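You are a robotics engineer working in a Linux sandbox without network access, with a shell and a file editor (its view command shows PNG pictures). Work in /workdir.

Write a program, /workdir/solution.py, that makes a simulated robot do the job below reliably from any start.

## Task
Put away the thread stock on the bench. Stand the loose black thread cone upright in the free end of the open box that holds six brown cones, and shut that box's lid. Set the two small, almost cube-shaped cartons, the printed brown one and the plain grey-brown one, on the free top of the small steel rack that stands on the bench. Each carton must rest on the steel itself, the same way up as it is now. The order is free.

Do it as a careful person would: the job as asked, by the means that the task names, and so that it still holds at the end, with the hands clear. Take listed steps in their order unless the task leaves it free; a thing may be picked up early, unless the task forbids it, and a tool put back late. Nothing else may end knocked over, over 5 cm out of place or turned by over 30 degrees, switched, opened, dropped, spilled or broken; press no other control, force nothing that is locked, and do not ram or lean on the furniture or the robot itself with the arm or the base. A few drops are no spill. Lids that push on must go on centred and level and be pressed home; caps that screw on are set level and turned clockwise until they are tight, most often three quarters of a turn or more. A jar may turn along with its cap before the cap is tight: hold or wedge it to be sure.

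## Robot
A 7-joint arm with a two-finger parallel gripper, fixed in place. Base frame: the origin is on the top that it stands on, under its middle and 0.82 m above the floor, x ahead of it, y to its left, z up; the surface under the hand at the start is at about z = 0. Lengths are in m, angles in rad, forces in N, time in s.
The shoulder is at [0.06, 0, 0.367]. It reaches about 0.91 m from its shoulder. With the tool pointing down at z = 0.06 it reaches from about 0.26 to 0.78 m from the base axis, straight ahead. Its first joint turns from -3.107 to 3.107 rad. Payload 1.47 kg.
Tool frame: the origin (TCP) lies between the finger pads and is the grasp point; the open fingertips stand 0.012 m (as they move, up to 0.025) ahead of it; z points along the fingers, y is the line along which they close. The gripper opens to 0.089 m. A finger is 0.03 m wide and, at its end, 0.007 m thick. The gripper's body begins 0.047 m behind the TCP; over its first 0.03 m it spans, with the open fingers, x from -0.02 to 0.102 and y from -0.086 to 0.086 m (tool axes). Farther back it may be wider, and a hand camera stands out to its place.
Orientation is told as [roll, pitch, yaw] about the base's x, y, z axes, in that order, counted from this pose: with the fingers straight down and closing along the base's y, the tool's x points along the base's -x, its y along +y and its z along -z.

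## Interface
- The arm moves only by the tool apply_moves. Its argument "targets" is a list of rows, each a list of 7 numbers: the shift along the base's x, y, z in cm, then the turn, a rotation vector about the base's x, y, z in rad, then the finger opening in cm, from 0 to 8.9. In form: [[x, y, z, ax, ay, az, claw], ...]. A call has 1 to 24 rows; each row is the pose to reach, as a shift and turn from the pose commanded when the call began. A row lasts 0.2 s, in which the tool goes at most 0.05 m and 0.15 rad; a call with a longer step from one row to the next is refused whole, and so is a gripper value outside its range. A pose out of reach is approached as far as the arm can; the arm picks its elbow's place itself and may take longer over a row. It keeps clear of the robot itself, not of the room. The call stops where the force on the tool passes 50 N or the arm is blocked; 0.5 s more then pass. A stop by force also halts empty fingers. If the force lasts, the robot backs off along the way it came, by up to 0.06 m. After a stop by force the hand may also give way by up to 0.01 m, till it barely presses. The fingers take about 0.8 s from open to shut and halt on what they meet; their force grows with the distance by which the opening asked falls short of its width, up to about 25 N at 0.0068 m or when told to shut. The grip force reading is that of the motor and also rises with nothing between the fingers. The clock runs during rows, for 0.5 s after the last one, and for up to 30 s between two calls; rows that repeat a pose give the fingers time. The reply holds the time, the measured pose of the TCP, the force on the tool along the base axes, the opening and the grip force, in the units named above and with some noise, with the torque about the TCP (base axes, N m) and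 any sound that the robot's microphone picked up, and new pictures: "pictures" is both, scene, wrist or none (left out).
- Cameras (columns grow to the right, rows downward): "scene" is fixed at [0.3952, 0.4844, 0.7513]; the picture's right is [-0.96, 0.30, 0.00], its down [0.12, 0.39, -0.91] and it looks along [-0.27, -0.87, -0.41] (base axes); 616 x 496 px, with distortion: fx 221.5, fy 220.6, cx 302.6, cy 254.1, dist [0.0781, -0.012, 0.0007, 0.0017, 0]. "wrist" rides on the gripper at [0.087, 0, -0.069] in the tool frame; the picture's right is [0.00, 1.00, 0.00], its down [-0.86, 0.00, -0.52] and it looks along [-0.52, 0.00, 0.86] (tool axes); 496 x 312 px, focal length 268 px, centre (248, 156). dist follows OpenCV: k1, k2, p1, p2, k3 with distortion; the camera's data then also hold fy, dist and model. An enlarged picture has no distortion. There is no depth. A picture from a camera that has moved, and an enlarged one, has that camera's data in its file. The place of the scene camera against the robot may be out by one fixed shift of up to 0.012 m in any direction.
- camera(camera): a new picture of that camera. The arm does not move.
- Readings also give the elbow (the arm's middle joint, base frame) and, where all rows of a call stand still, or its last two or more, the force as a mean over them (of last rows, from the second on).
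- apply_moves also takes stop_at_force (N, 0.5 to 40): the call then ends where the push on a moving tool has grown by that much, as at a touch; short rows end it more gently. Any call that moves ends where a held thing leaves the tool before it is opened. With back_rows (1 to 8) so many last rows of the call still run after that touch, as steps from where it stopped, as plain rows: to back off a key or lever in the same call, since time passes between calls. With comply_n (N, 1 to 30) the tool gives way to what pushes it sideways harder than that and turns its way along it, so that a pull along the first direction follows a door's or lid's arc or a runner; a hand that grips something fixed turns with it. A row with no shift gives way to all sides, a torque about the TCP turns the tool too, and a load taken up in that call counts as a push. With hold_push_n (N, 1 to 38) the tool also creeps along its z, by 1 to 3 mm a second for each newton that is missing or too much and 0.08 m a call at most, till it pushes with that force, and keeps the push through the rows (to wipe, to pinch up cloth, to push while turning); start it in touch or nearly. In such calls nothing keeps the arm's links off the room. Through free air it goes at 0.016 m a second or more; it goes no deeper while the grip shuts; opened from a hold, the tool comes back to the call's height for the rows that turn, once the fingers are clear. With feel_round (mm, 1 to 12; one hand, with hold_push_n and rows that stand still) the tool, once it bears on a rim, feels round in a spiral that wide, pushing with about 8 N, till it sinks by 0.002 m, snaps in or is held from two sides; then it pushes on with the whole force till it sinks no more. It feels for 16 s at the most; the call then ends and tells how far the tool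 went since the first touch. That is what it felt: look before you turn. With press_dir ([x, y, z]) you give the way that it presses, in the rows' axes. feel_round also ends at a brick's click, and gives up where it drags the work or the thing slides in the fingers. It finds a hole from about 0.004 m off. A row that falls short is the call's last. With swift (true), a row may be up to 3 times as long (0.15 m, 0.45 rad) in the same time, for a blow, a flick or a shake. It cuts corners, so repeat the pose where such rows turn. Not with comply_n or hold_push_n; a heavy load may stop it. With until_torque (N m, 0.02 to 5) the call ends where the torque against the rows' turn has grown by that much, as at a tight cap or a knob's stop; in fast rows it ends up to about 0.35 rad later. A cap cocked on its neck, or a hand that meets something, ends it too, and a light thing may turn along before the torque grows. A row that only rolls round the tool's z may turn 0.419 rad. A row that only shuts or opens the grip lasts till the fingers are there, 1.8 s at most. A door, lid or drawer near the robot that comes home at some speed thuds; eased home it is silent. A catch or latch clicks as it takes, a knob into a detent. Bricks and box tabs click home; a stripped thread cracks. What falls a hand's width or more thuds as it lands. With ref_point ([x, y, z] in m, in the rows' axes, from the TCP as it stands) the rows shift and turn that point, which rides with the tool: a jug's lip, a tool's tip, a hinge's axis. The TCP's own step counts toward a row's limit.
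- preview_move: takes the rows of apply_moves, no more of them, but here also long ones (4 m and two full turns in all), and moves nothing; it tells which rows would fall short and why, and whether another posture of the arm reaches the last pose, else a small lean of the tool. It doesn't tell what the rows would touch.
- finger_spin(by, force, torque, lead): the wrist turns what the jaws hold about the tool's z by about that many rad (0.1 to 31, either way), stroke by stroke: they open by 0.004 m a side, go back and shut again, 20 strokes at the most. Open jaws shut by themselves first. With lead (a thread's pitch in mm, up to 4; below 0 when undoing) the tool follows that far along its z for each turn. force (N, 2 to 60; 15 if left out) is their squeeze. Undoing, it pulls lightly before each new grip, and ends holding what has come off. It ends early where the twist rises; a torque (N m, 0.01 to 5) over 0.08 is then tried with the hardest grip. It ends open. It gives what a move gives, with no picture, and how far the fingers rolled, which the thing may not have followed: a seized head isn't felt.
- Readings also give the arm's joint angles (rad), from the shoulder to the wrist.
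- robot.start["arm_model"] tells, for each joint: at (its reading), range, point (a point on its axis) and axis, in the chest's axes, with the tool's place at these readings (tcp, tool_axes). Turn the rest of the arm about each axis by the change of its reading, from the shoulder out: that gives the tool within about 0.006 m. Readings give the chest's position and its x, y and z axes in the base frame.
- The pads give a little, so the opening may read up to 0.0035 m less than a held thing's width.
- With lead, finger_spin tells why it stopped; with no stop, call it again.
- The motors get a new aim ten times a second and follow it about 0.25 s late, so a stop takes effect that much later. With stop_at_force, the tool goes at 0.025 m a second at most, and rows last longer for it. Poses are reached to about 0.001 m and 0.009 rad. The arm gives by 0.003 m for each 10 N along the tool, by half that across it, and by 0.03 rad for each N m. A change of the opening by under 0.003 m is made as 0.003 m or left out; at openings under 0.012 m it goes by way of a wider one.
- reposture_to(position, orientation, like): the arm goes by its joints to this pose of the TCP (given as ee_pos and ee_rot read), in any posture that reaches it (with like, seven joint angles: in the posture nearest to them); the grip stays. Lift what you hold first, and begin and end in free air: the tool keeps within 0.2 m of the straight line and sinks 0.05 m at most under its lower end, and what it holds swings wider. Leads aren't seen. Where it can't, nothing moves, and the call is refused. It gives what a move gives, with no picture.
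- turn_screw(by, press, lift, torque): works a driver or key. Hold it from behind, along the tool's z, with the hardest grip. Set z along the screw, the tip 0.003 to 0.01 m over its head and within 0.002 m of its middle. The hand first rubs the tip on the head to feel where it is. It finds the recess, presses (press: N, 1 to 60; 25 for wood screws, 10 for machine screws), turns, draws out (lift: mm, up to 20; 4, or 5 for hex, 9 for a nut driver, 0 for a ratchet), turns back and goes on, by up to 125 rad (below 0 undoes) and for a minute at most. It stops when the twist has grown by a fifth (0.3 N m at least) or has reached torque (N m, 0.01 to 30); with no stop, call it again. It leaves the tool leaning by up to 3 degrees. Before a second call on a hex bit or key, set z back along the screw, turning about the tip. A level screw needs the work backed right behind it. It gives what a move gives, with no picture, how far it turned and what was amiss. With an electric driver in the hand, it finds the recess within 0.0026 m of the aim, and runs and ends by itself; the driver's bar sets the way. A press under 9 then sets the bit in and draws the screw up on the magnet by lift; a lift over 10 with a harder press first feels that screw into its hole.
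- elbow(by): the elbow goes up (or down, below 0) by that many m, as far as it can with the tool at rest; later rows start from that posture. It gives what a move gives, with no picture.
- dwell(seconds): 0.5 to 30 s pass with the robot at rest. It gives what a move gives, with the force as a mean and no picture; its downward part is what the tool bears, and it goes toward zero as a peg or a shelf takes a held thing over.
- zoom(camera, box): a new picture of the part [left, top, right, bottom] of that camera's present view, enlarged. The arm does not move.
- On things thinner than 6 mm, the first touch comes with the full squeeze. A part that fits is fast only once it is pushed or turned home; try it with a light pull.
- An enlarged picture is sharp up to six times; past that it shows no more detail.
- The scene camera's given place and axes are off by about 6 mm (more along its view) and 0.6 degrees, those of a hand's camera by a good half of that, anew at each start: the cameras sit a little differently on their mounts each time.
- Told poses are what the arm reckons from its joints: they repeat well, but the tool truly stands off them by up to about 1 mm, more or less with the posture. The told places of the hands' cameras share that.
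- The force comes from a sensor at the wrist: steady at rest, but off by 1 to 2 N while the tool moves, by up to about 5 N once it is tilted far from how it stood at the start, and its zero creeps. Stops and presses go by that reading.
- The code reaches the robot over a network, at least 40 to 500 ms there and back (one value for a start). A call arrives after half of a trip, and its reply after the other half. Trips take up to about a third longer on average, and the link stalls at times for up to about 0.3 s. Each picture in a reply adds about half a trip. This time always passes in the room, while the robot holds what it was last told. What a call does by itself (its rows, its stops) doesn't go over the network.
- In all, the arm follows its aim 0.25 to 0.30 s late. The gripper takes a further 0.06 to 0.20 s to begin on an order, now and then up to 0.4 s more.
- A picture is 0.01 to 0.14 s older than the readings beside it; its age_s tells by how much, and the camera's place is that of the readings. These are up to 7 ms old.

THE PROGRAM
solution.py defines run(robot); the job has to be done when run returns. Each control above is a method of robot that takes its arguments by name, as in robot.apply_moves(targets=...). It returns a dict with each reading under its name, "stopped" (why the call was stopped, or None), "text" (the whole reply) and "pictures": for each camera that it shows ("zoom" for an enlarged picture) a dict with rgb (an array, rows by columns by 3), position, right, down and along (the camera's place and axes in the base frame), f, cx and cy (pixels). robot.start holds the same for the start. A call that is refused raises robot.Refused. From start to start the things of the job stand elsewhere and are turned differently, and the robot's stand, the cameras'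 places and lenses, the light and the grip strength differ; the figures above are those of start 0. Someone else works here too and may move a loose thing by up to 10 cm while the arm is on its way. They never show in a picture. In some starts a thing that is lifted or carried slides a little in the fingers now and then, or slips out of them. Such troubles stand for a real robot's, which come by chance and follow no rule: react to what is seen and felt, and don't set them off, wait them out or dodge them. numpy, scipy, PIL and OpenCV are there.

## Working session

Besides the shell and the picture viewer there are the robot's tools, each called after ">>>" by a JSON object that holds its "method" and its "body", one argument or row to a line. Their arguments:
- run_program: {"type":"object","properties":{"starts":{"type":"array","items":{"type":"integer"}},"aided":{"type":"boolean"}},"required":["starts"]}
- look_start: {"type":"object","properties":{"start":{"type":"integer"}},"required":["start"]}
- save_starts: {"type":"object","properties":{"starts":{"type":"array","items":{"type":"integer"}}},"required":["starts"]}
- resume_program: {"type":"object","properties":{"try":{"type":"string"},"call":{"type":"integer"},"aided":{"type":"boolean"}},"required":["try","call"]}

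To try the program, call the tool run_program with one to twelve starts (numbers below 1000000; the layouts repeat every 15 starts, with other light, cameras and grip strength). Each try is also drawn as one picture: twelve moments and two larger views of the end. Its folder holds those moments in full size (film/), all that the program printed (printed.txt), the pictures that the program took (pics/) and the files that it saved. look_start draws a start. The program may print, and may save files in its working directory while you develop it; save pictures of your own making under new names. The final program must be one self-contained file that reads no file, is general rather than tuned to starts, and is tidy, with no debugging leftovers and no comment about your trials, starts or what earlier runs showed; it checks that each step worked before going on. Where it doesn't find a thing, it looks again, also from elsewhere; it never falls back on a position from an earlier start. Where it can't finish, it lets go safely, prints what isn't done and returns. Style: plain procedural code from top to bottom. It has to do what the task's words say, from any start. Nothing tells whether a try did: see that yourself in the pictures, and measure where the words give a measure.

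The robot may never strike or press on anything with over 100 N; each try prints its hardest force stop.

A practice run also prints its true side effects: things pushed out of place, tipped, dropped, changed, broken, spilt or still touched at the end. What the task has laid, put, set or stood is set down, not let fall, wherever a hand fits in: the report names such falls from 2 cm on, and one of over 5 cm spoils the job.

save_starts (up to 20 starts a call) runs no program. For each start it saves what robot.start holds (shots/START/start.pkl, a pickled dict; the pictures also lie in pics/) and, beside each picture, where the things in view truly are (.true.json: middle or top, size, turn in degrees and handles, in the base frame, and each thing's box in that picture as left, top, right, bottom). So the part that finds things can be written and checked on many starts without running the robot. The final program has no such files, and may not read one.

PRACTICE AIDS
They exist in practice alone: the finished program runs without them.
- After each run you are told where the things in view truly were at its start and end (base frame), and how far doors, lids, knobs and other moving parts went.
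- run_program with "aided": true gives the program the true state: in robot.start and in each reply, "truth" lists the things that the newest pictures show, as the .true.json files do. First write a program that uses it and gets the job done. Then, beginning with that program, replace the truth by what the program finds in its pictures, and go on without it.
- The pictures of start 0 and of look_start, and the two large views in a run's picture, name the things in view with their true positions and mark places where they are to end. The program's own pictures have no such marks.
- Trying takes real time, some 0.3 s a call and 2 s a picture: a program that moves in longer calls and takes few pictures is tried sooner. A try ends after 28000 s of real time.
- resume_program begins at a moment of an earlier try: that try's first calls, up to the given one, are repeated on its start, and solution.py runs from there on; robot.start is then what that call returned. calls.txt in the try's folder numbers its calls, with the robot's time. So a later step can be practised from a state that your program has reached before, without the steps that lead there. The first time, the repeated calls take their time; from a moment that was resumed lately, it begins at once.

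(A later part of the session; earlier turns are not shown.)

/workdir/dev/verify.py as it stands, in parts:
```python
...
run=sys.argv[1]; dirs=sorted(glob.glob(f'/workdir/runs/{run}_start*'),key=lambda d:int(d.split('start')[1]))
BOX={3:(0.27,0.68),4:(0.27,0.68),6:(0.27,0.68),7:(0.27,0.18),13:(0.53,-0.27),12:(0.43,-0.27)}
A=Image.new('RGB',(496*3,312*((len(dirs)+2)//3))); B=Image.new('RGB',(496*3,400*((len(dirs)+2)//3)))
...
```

View /workdir/v/cone_041.png

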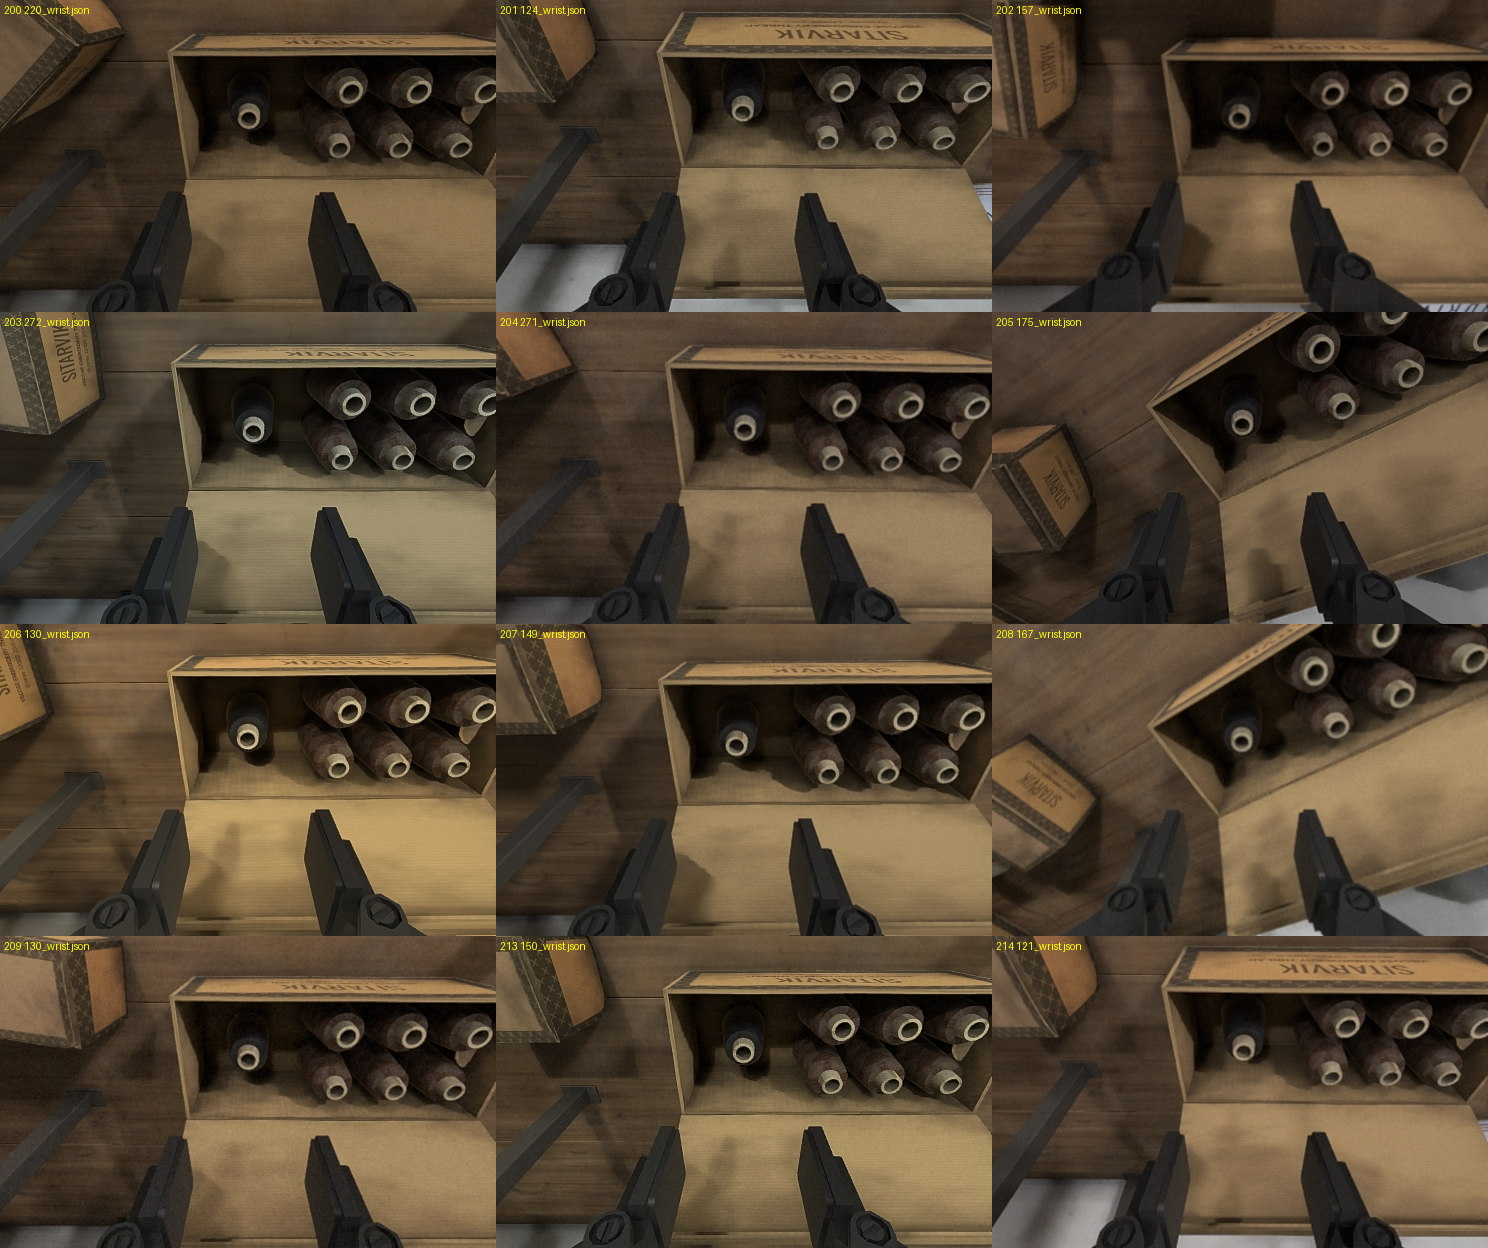

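View /workdir/v/end_041.png

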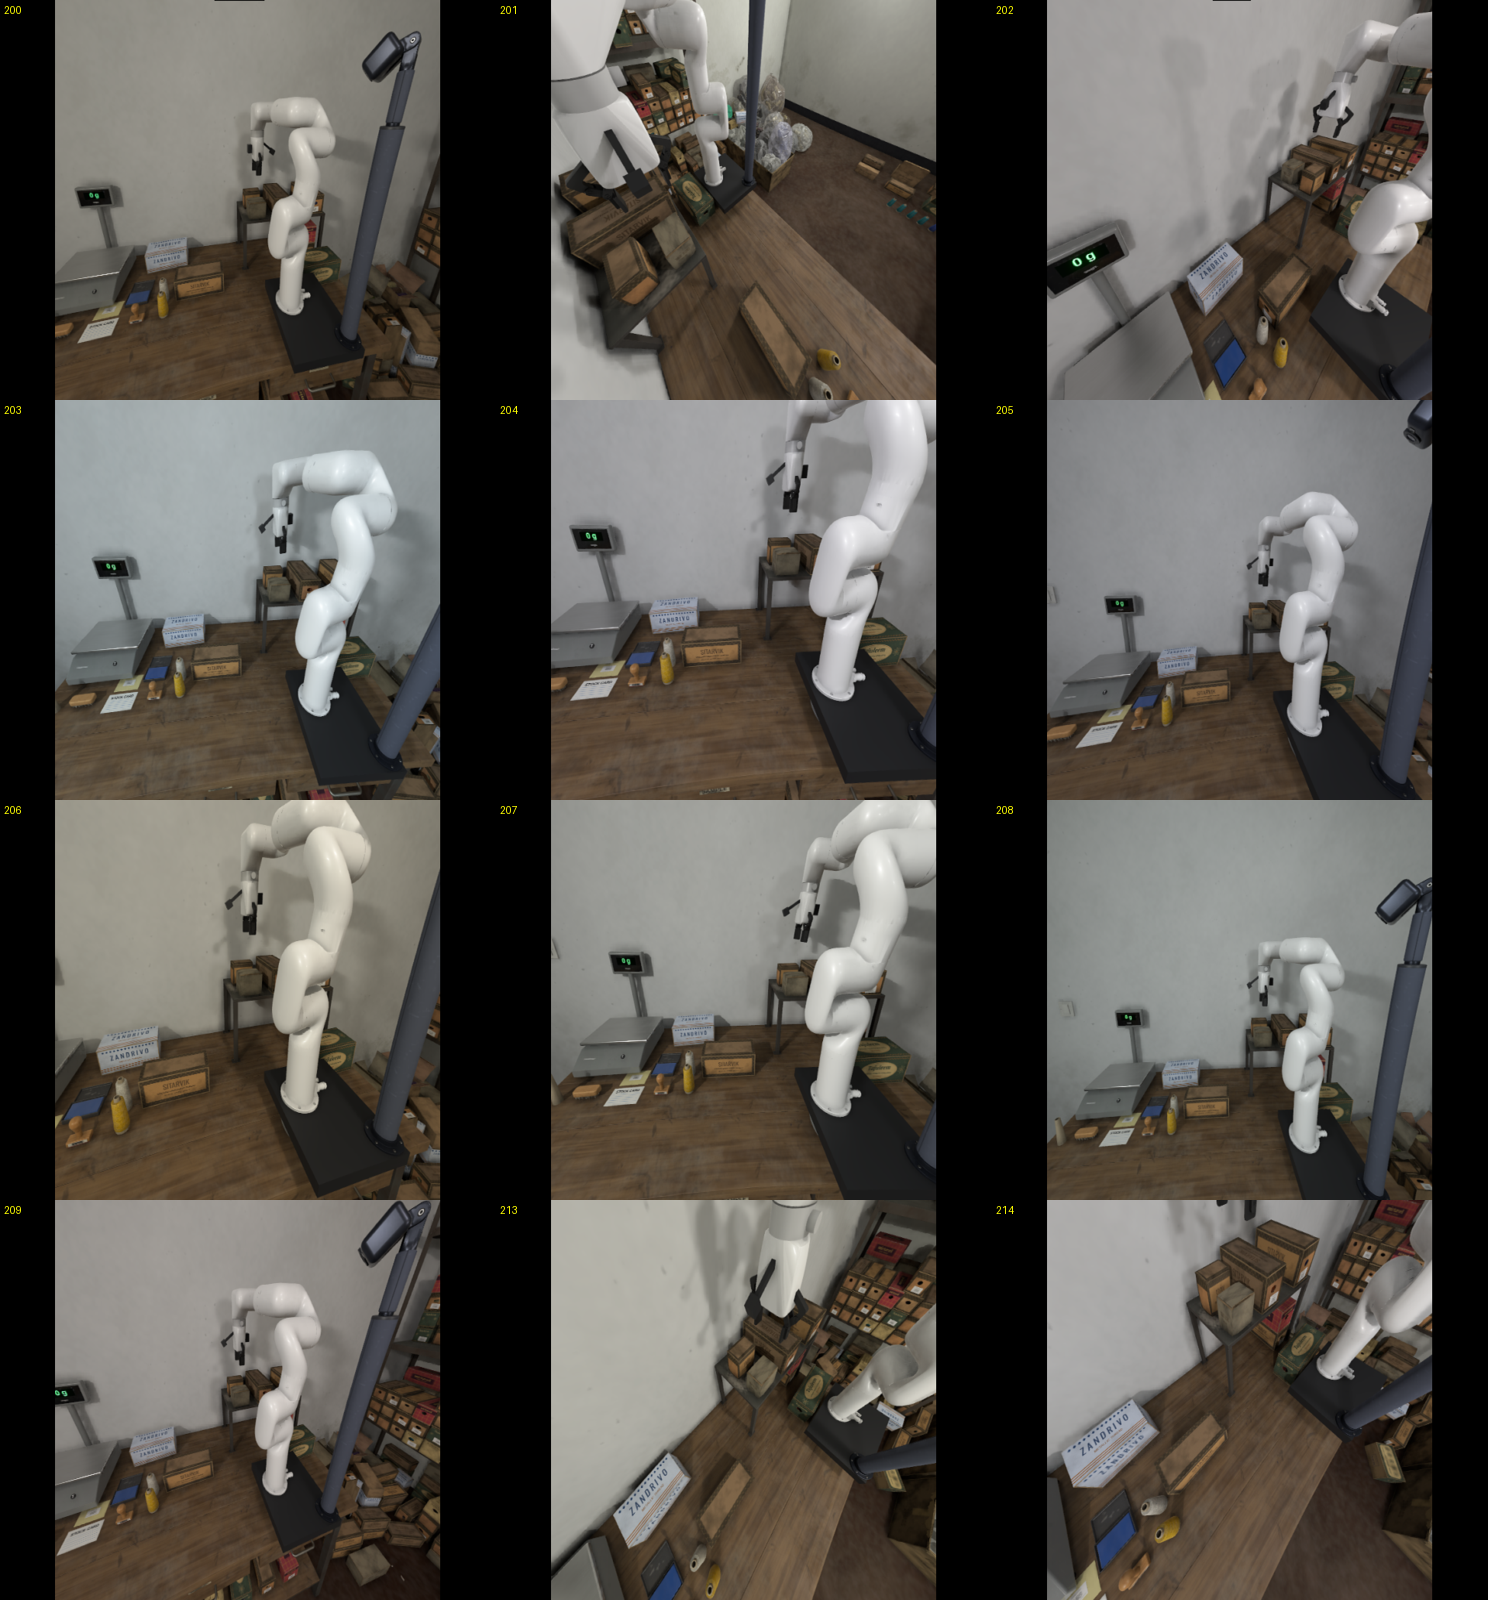

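>>> {"method": "run_program", "body": {
  "starts": [210,211,212]
}}

```text
start 210: the program ran to its end; ended at 400 s after 154 calls; force stops 0; side effects: none; picture: runs/042_start210/film.png
truly, at the start (base frame, m): thread cone middle [0.55, -0.12, 0.042], turned 90.0 degrees; rack box 4 top [0.48, -0.27, 0.003], turned 90.0 degrees; lid middle [0.48, -0.337, 0.154], turned to 105.0 degrees (shut 0.0, open 130.0); Sitarvik thread box middle [0.163, -0.221, 0.05], turned 41.0 degrees; bench rack shelf top [0.112, -0.49, 0.27], turned 90.0 degrees; grey thread box middle [0.04, -0.22, 0.043], turned 90.0 degrees; lid middle [-0.046, -0.49, 0.366], turned to -0.0 degrees (shut 0.0, open 130.0); Sitarvik box of orange thread middle [-0.041, -0.49, 0.318], turned -180.0 degrees
truly, at the end (base frame, m): lid middle [0.48, -0.265, 0.096], turned to -0.0 degrees (shut 0.0, open 130.0); Sitarvik thread box middle [0.122, -0.529, 0.32], turned 90.0 degrees; bench rack shelf top [0.112, -0.49, 0.27], turned 90.0 degrees; grey thread box middle [0.123, -0.406, 0.313], turned 0.0 degrees; lid middle [-0.046, -0.49, 0.366], turned to -0.0 degrees (shut 0.0, open 130.0); Sitarvik box of orange thread middle [-0.041, -0.49, 0.318], turned -180.0 degrees; Sitarvik box of blue thread middle [-0.26, -0.49, 0.318], turned -180.0 degrees
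truly, parts that move: lid turns from 0 (shut) to 130 (open) degrees: 105 at the start, -0 to 105 on the way, -0 at the end; lid turns from 0 (shut) to 130 (open) degrees: -0 at the start, -0 to -0 on the way, -0 at the end; lid turns from 0 (shut) to 130 (open) degrees: -0 at the start, -0 to -0 on the way, -0 at the end; lid turns from 0 (shut) to 130 (open) degrees: 105 at the start, -0 to 105 on the way, -0 at the end; lid turns from 0 (shut) to 130 (open) degrees: -0 at the start, -0 to -0 on the way, -0 at the end; sample drawer slides from 0 (shut) to 320 (open) mm: 0 at the start, 0 to 0 on the way, 0 at the end; lid turns from 0 (shut) to 130 (open) degrees: -0 at the start, -0 to -0 on the way, -0 at the end; lid turns from 0 (shut) to 130 (open) degrees: -0 at the start, -0 to -0 on the way, -0 at the end
The job is done.

start 211: the program ran to its end; ended at 366 s after 144 calls; force stops 0; side effects: none; picture: runs/042_start211/film.png
truly, at the start (base frame, m): thread cone middle [0.6, -0.12, 0.042], turned 90.0 degrees; rack box 4 top [0.53, -0.27, 0.003], turned 90.0 degrees; lid middle [0.53, -0.337, 0.154], turned to 105.0 degrees (shut 0.0, open 130.0); Sitarvik thread box middle [0.196, -0.233, 0.05], turned 5.0 degrees; bench rack shelf top [0.162, -0.49, 0.27], turned 90.0 degrees; grey thread box middle [0.072, -0.22, 0.043], turned 90.0 degrees; lid middle [0.004, -0.49, 0.366], turned to -0.0 degrees (shut 0.0, open 130.0); Sitarvik box of orange thread middle [0.009, -0.49, 0.318], turned -180.0 degrees; thread cone middle [-0.014, -0.39, 0.318], turned -143.0 degrees; lid middle [-0.215, -0.49, 0.366], turned to -0.0 degrees (shut 0.0, open 130.0); Sitarvik box of blue thread middle [-0.21, -0.49, 0.318], turned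 -180.0 degrees
truly, at the end (base frame, m): lid middle [0.53, -0.265, 0.096], turned to -0.0 degrees (shut 0.0, open 130.0); Sitarvik thread box middle [0.175, -0.529, 0.32], turned -90.0 degrees; bench rack shelf top [0.162, -0.49, 0.27], turned 90.0 degrees; grey thread box middle [0.171, -0.408, 0.313], turned -180.0 degrees; lid middle [0.004, -0.49, 0.366], turned to -0.0 degrees (shut 0.0, open 130.0); thread cone middle [-0.014, -0.39, 0.318], turned -143.0 degrees; Sitarvik box of orange thread middle [0.009, -0.49, 0.318], turned -180.0 degrees; lid middle [-0.215, -0.49, 0.366], turned to -0.0 degrees (shut 0.0, open 130.0); Sitarvik box of blue thread middle [-0.21, -0.49, 0.318], turned -180.0 degrees
truly, parts that move: lid turns from 0 (shut) to 130 (open) degrees: 105 at the start, -0 to 105 on the way, -0 at the end; lid turns from 0 (shut) to 130 (open) degrees: -0 at the start, -0 to -0 on the way, -0 at the end; lid turns from 0 (shut) to 130 (open) degrees: -0 at the start, -0 to -0 on the way, -0 at the end; lid turns from 0 (shut) to 130 (open) degrees: 105 at the start, -0 to 105 on the way, -0 at the end; lid turns from 0 (shut) to 130 (open) degrees: -0 at the start, -0 to -0 on the way, -0 at the end; sample drawer slides from 0 (shut) to 320 (open) mm: 0 at the start, 0 to 0 on the way, 0 at the end; lid turns from 0 (shut) to 130 (open) degrees: -0 at the start, -0 to -0 on the way, -0 at the end; stationery drawer slides from 0 (shut) to 320 (open) mm: 0 at the start, 0 to 0 on the way, 0 at the end
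The job is done.

start 212: the program ran to its end; ended at 352 s after 156 calls; force stops 0; side effects: none; picture: runs/042_start212/film.png
truly, at the start (base frame, m): thread cone middle [0.55, -0.12, 0.042], turned 90.0 degrees; rack box 4 top [0.48, -0.27, 0.003], turned 90.0 degrees; lid middle [0.48, -0.337, 0.154], turned to 105.0 degrees (shut 0.0, open 130.0); Sitarvik thread box middle [0.183, -0.22, 0.05], turned 102.0 degrees; bench rack shelf top [0.112, -0.49, 0.27], turned 90.0 degrees; grey thread box middle [0.04, -0.22, 0.043], turned 90.0 degrees; lid middle [-0.046, -0.49, 0.366], turned to -0.0 degrees (shut 0.0, open 130.0); Sitarvik box of orange thread middle [-0.041, -0.49, 0.318], turned -180.0 degrees
truly, at the end (base frame, m): lid middle [0.48, -0.265, 0.096], turned to -0.0 degrees (shut 0.0, open 130.0); Sitarvik thread box middle [0.122, -0.529, 0.32], turned 90.0 degrees; bench rack shelf top [0.112, -0.49, 0.27], turned 90.0 degrees; grey thread box middle [0.12, -0.406, 0.313], turned 180.0 degrees; lid middle [-0.046, -0.49, 0.366], turned to -0.0 degrees (shut 0.0, open 130.0); Sitarvik box of orange thread middle [-0.041, -0.49, 0.318], turned -180.0 degrees; Sitarvik box of blue thread middle [-0.26, -0.49, 0.318], turned -180.0 degrees
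truly, parts that move: lid turns from 0 (shut) to 130 (open) degrees: 105 at the start, -0 to 105 on the way, -0 at the end; lid turns from 0 (shut) to 130 (open) degrees: -0 at the start, -0 to -0 on the way, -0 at the end; lid turns from 0 (shut) to 130 (open) degrees: -0 at the start, -0 to -0 on the way, -0 at the end; lid turns from 0 (shut) to 130 (open) degrees: 105 at the start, -0 to 105 on the way, -0 at the end; lid turns from 0 (shut) to 130 (open) degrees: -0 at the start, -0 to -0 on the way, -0 at the end; lid turns from 0 (shut) to 130 (open) degrees: -0 at the start, -0 to -0 on the way, -0 at the end; sample drawer slides from 0 (shut) to 320 (open) mm: 0 at the start, 0 to 0 on the way, 0 at the end; lid turns from 0 (shut) to 130 (open) degrees: -0 at the start, -0 to -0 on the way, -0 at the end
The job is done.
```

```bash
cd /workdir; sed -i 's/13:(0.53,-0.27)/1:(0.53,-0.27),13:(0.53,-0.27)/' dev/verify.py; python3 dev/verify.py 042; python3 - <<'EOF'
from PIL import Image
a=Image.open('/workdir/v/cone_042.png'); b=Image.open('/workdir/v/end_042.png')
c=Image.new('RGB',(a.width,a.height+b.height)); c.paste(a,(0,0)); c.paste(b,(0,a.height)); c.save('/workdir/v/both_042.png')
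EOF
md5sum solution.py runs/041_start200/solution.py runs/042_start212/solution.py; grep -c "not between" runs/04[12]_start*/printed.txt; grep -h "not between\|does not" runs/04[12]_start*/printed.txt | sort | uniq -c; grep -n "#" solution.py | cut -c1-150 | head -40
```

```text
f24cb819a2e303743c2c1908ab48cc83  solution.py
f24cb819a2e303743c2c1908ab48cc83  runs/041_start200/solution.py
f24cb819a2e303743c2c1908ab48cc83  runs/042_start212/solution.py
runs/041_start200/printed.txt:2
runs/041_start201/printed.txt:0
runs/041_start202/printed.txt:0
runs/041_start203/printed.txt:2
runs/041_start204/printed.txt:3
runs/041_start205/printed.txt:0
runs/041_start206/printed.txt:0
runs/041_start207/printed.txt:1
runs/041_start208/printed.txt:0
runs/041_start209/printed.txt:0
runs/041_start213/printed.txt:0
runs/041_start214/printed.txt:0
runs/042_start210/printed.txt:0
runs/042_start211/printed.txt:0
runs/042_start212/printed.txt:0
      2 black cone: the black cone does not stand where it should
      5 black cone: the black cone is not between the fingers
      3 plain grey carton: the plain grey carton is not between the fingers
17:# The robot (m).
19:WRIST_BACK, WRIST_OFFSET = 0.247, 0.076       # from the TCP to the wrist: along the tool, across it
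20:UPPER_ARM, FOREARM = 0.298, 0.351             # from the shoulder to the elbow, and on to the wrist
21:UPPER_ARM_SKEW, FOREARM_SKEW = 0.177, 0.222   # rad, between these lines and the links' axes
22:WRIST_RANGE = (0.14, 0.64)                    # comfortable distances from the shoulder to the wrist
23:PLATE_TOP, PLATE_SIZE = np.array([0.002, 0.043, 0.1]), (0.276, 0.348)   # the plate that carries the arm
24:CAMERA, CAMERA_TILT = np.array([0.087, 0.0, -0.069]), 0.54              # on the hand, tool frame
26:SWING_RADII = (0.32, 0.42)                    # wide swings keep within these distances from the arm's axis
27:FOLD_RADIUS = 0.3                             # with the wrist nearer to that axis, the elbow folds far back
28:NOOK_HEIGHT = 0.18                            # so near, the hand stays under this height
29:EASY_ROLL = 2.6                               # rad, of the last joint
30:BEARING_RANGE = (-2.1, 1.5)                   # rad, where the hand works; farther left the arm nears the mast
32:# The things (m).
37:LYING_HEIGHT, LYING_TILT = 0.019, 1.675       # its middle and its axis (rad from upright) when it has fallen over
43:RACK_SLOTS = (-0.038, 0.084)                  # the cartons' places, from the middle toward the front
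45:SIDESTEPS = (0.0, 0.04, 0.08)                 # how far in under the rack's edge a grasp may lead
46:SLIDE = 0.04                                  # a held thing may hang this much lower than it was taken
47:TOP_SAG = 0.004                               # a carton's top edges lie this much under its middle
58:HOPELESS = -0.04                              # poses rated lower collide or are out of reach
65:# ---------------------------------------------------------------- geometry
138:# ---------------------------------------------------------------- pictures
297:# ---------------------------------------------------------------- finding things
559:# ---------------------------------------------------------------- clearance
648:# ---------------------------------------------------------------- moving
933:# ---------------------------------------------------------------- surveying
1063:# ---------------------------------------------------------------- choosing hand poses
1301:# ---------------------------------------------------------------- the job
```

View /workdir/v/both_042.png

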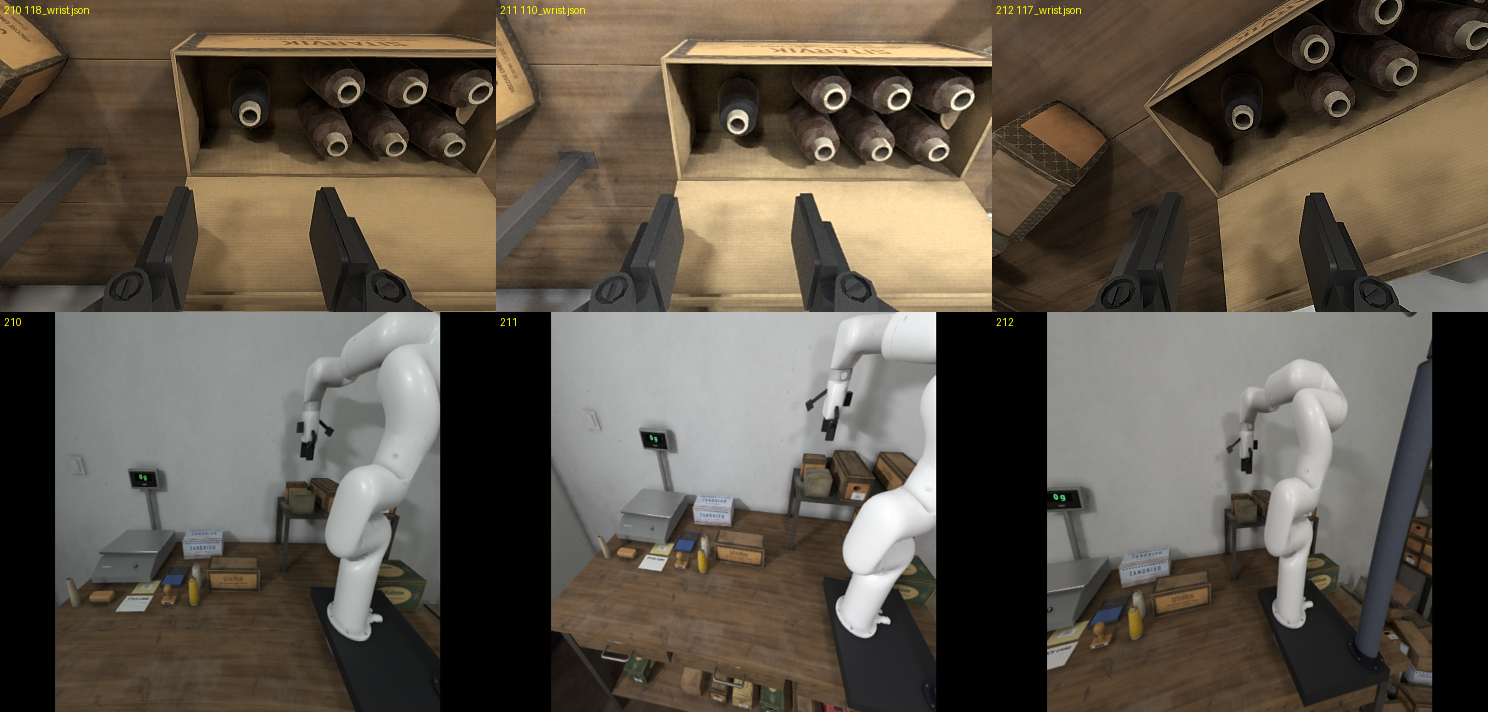

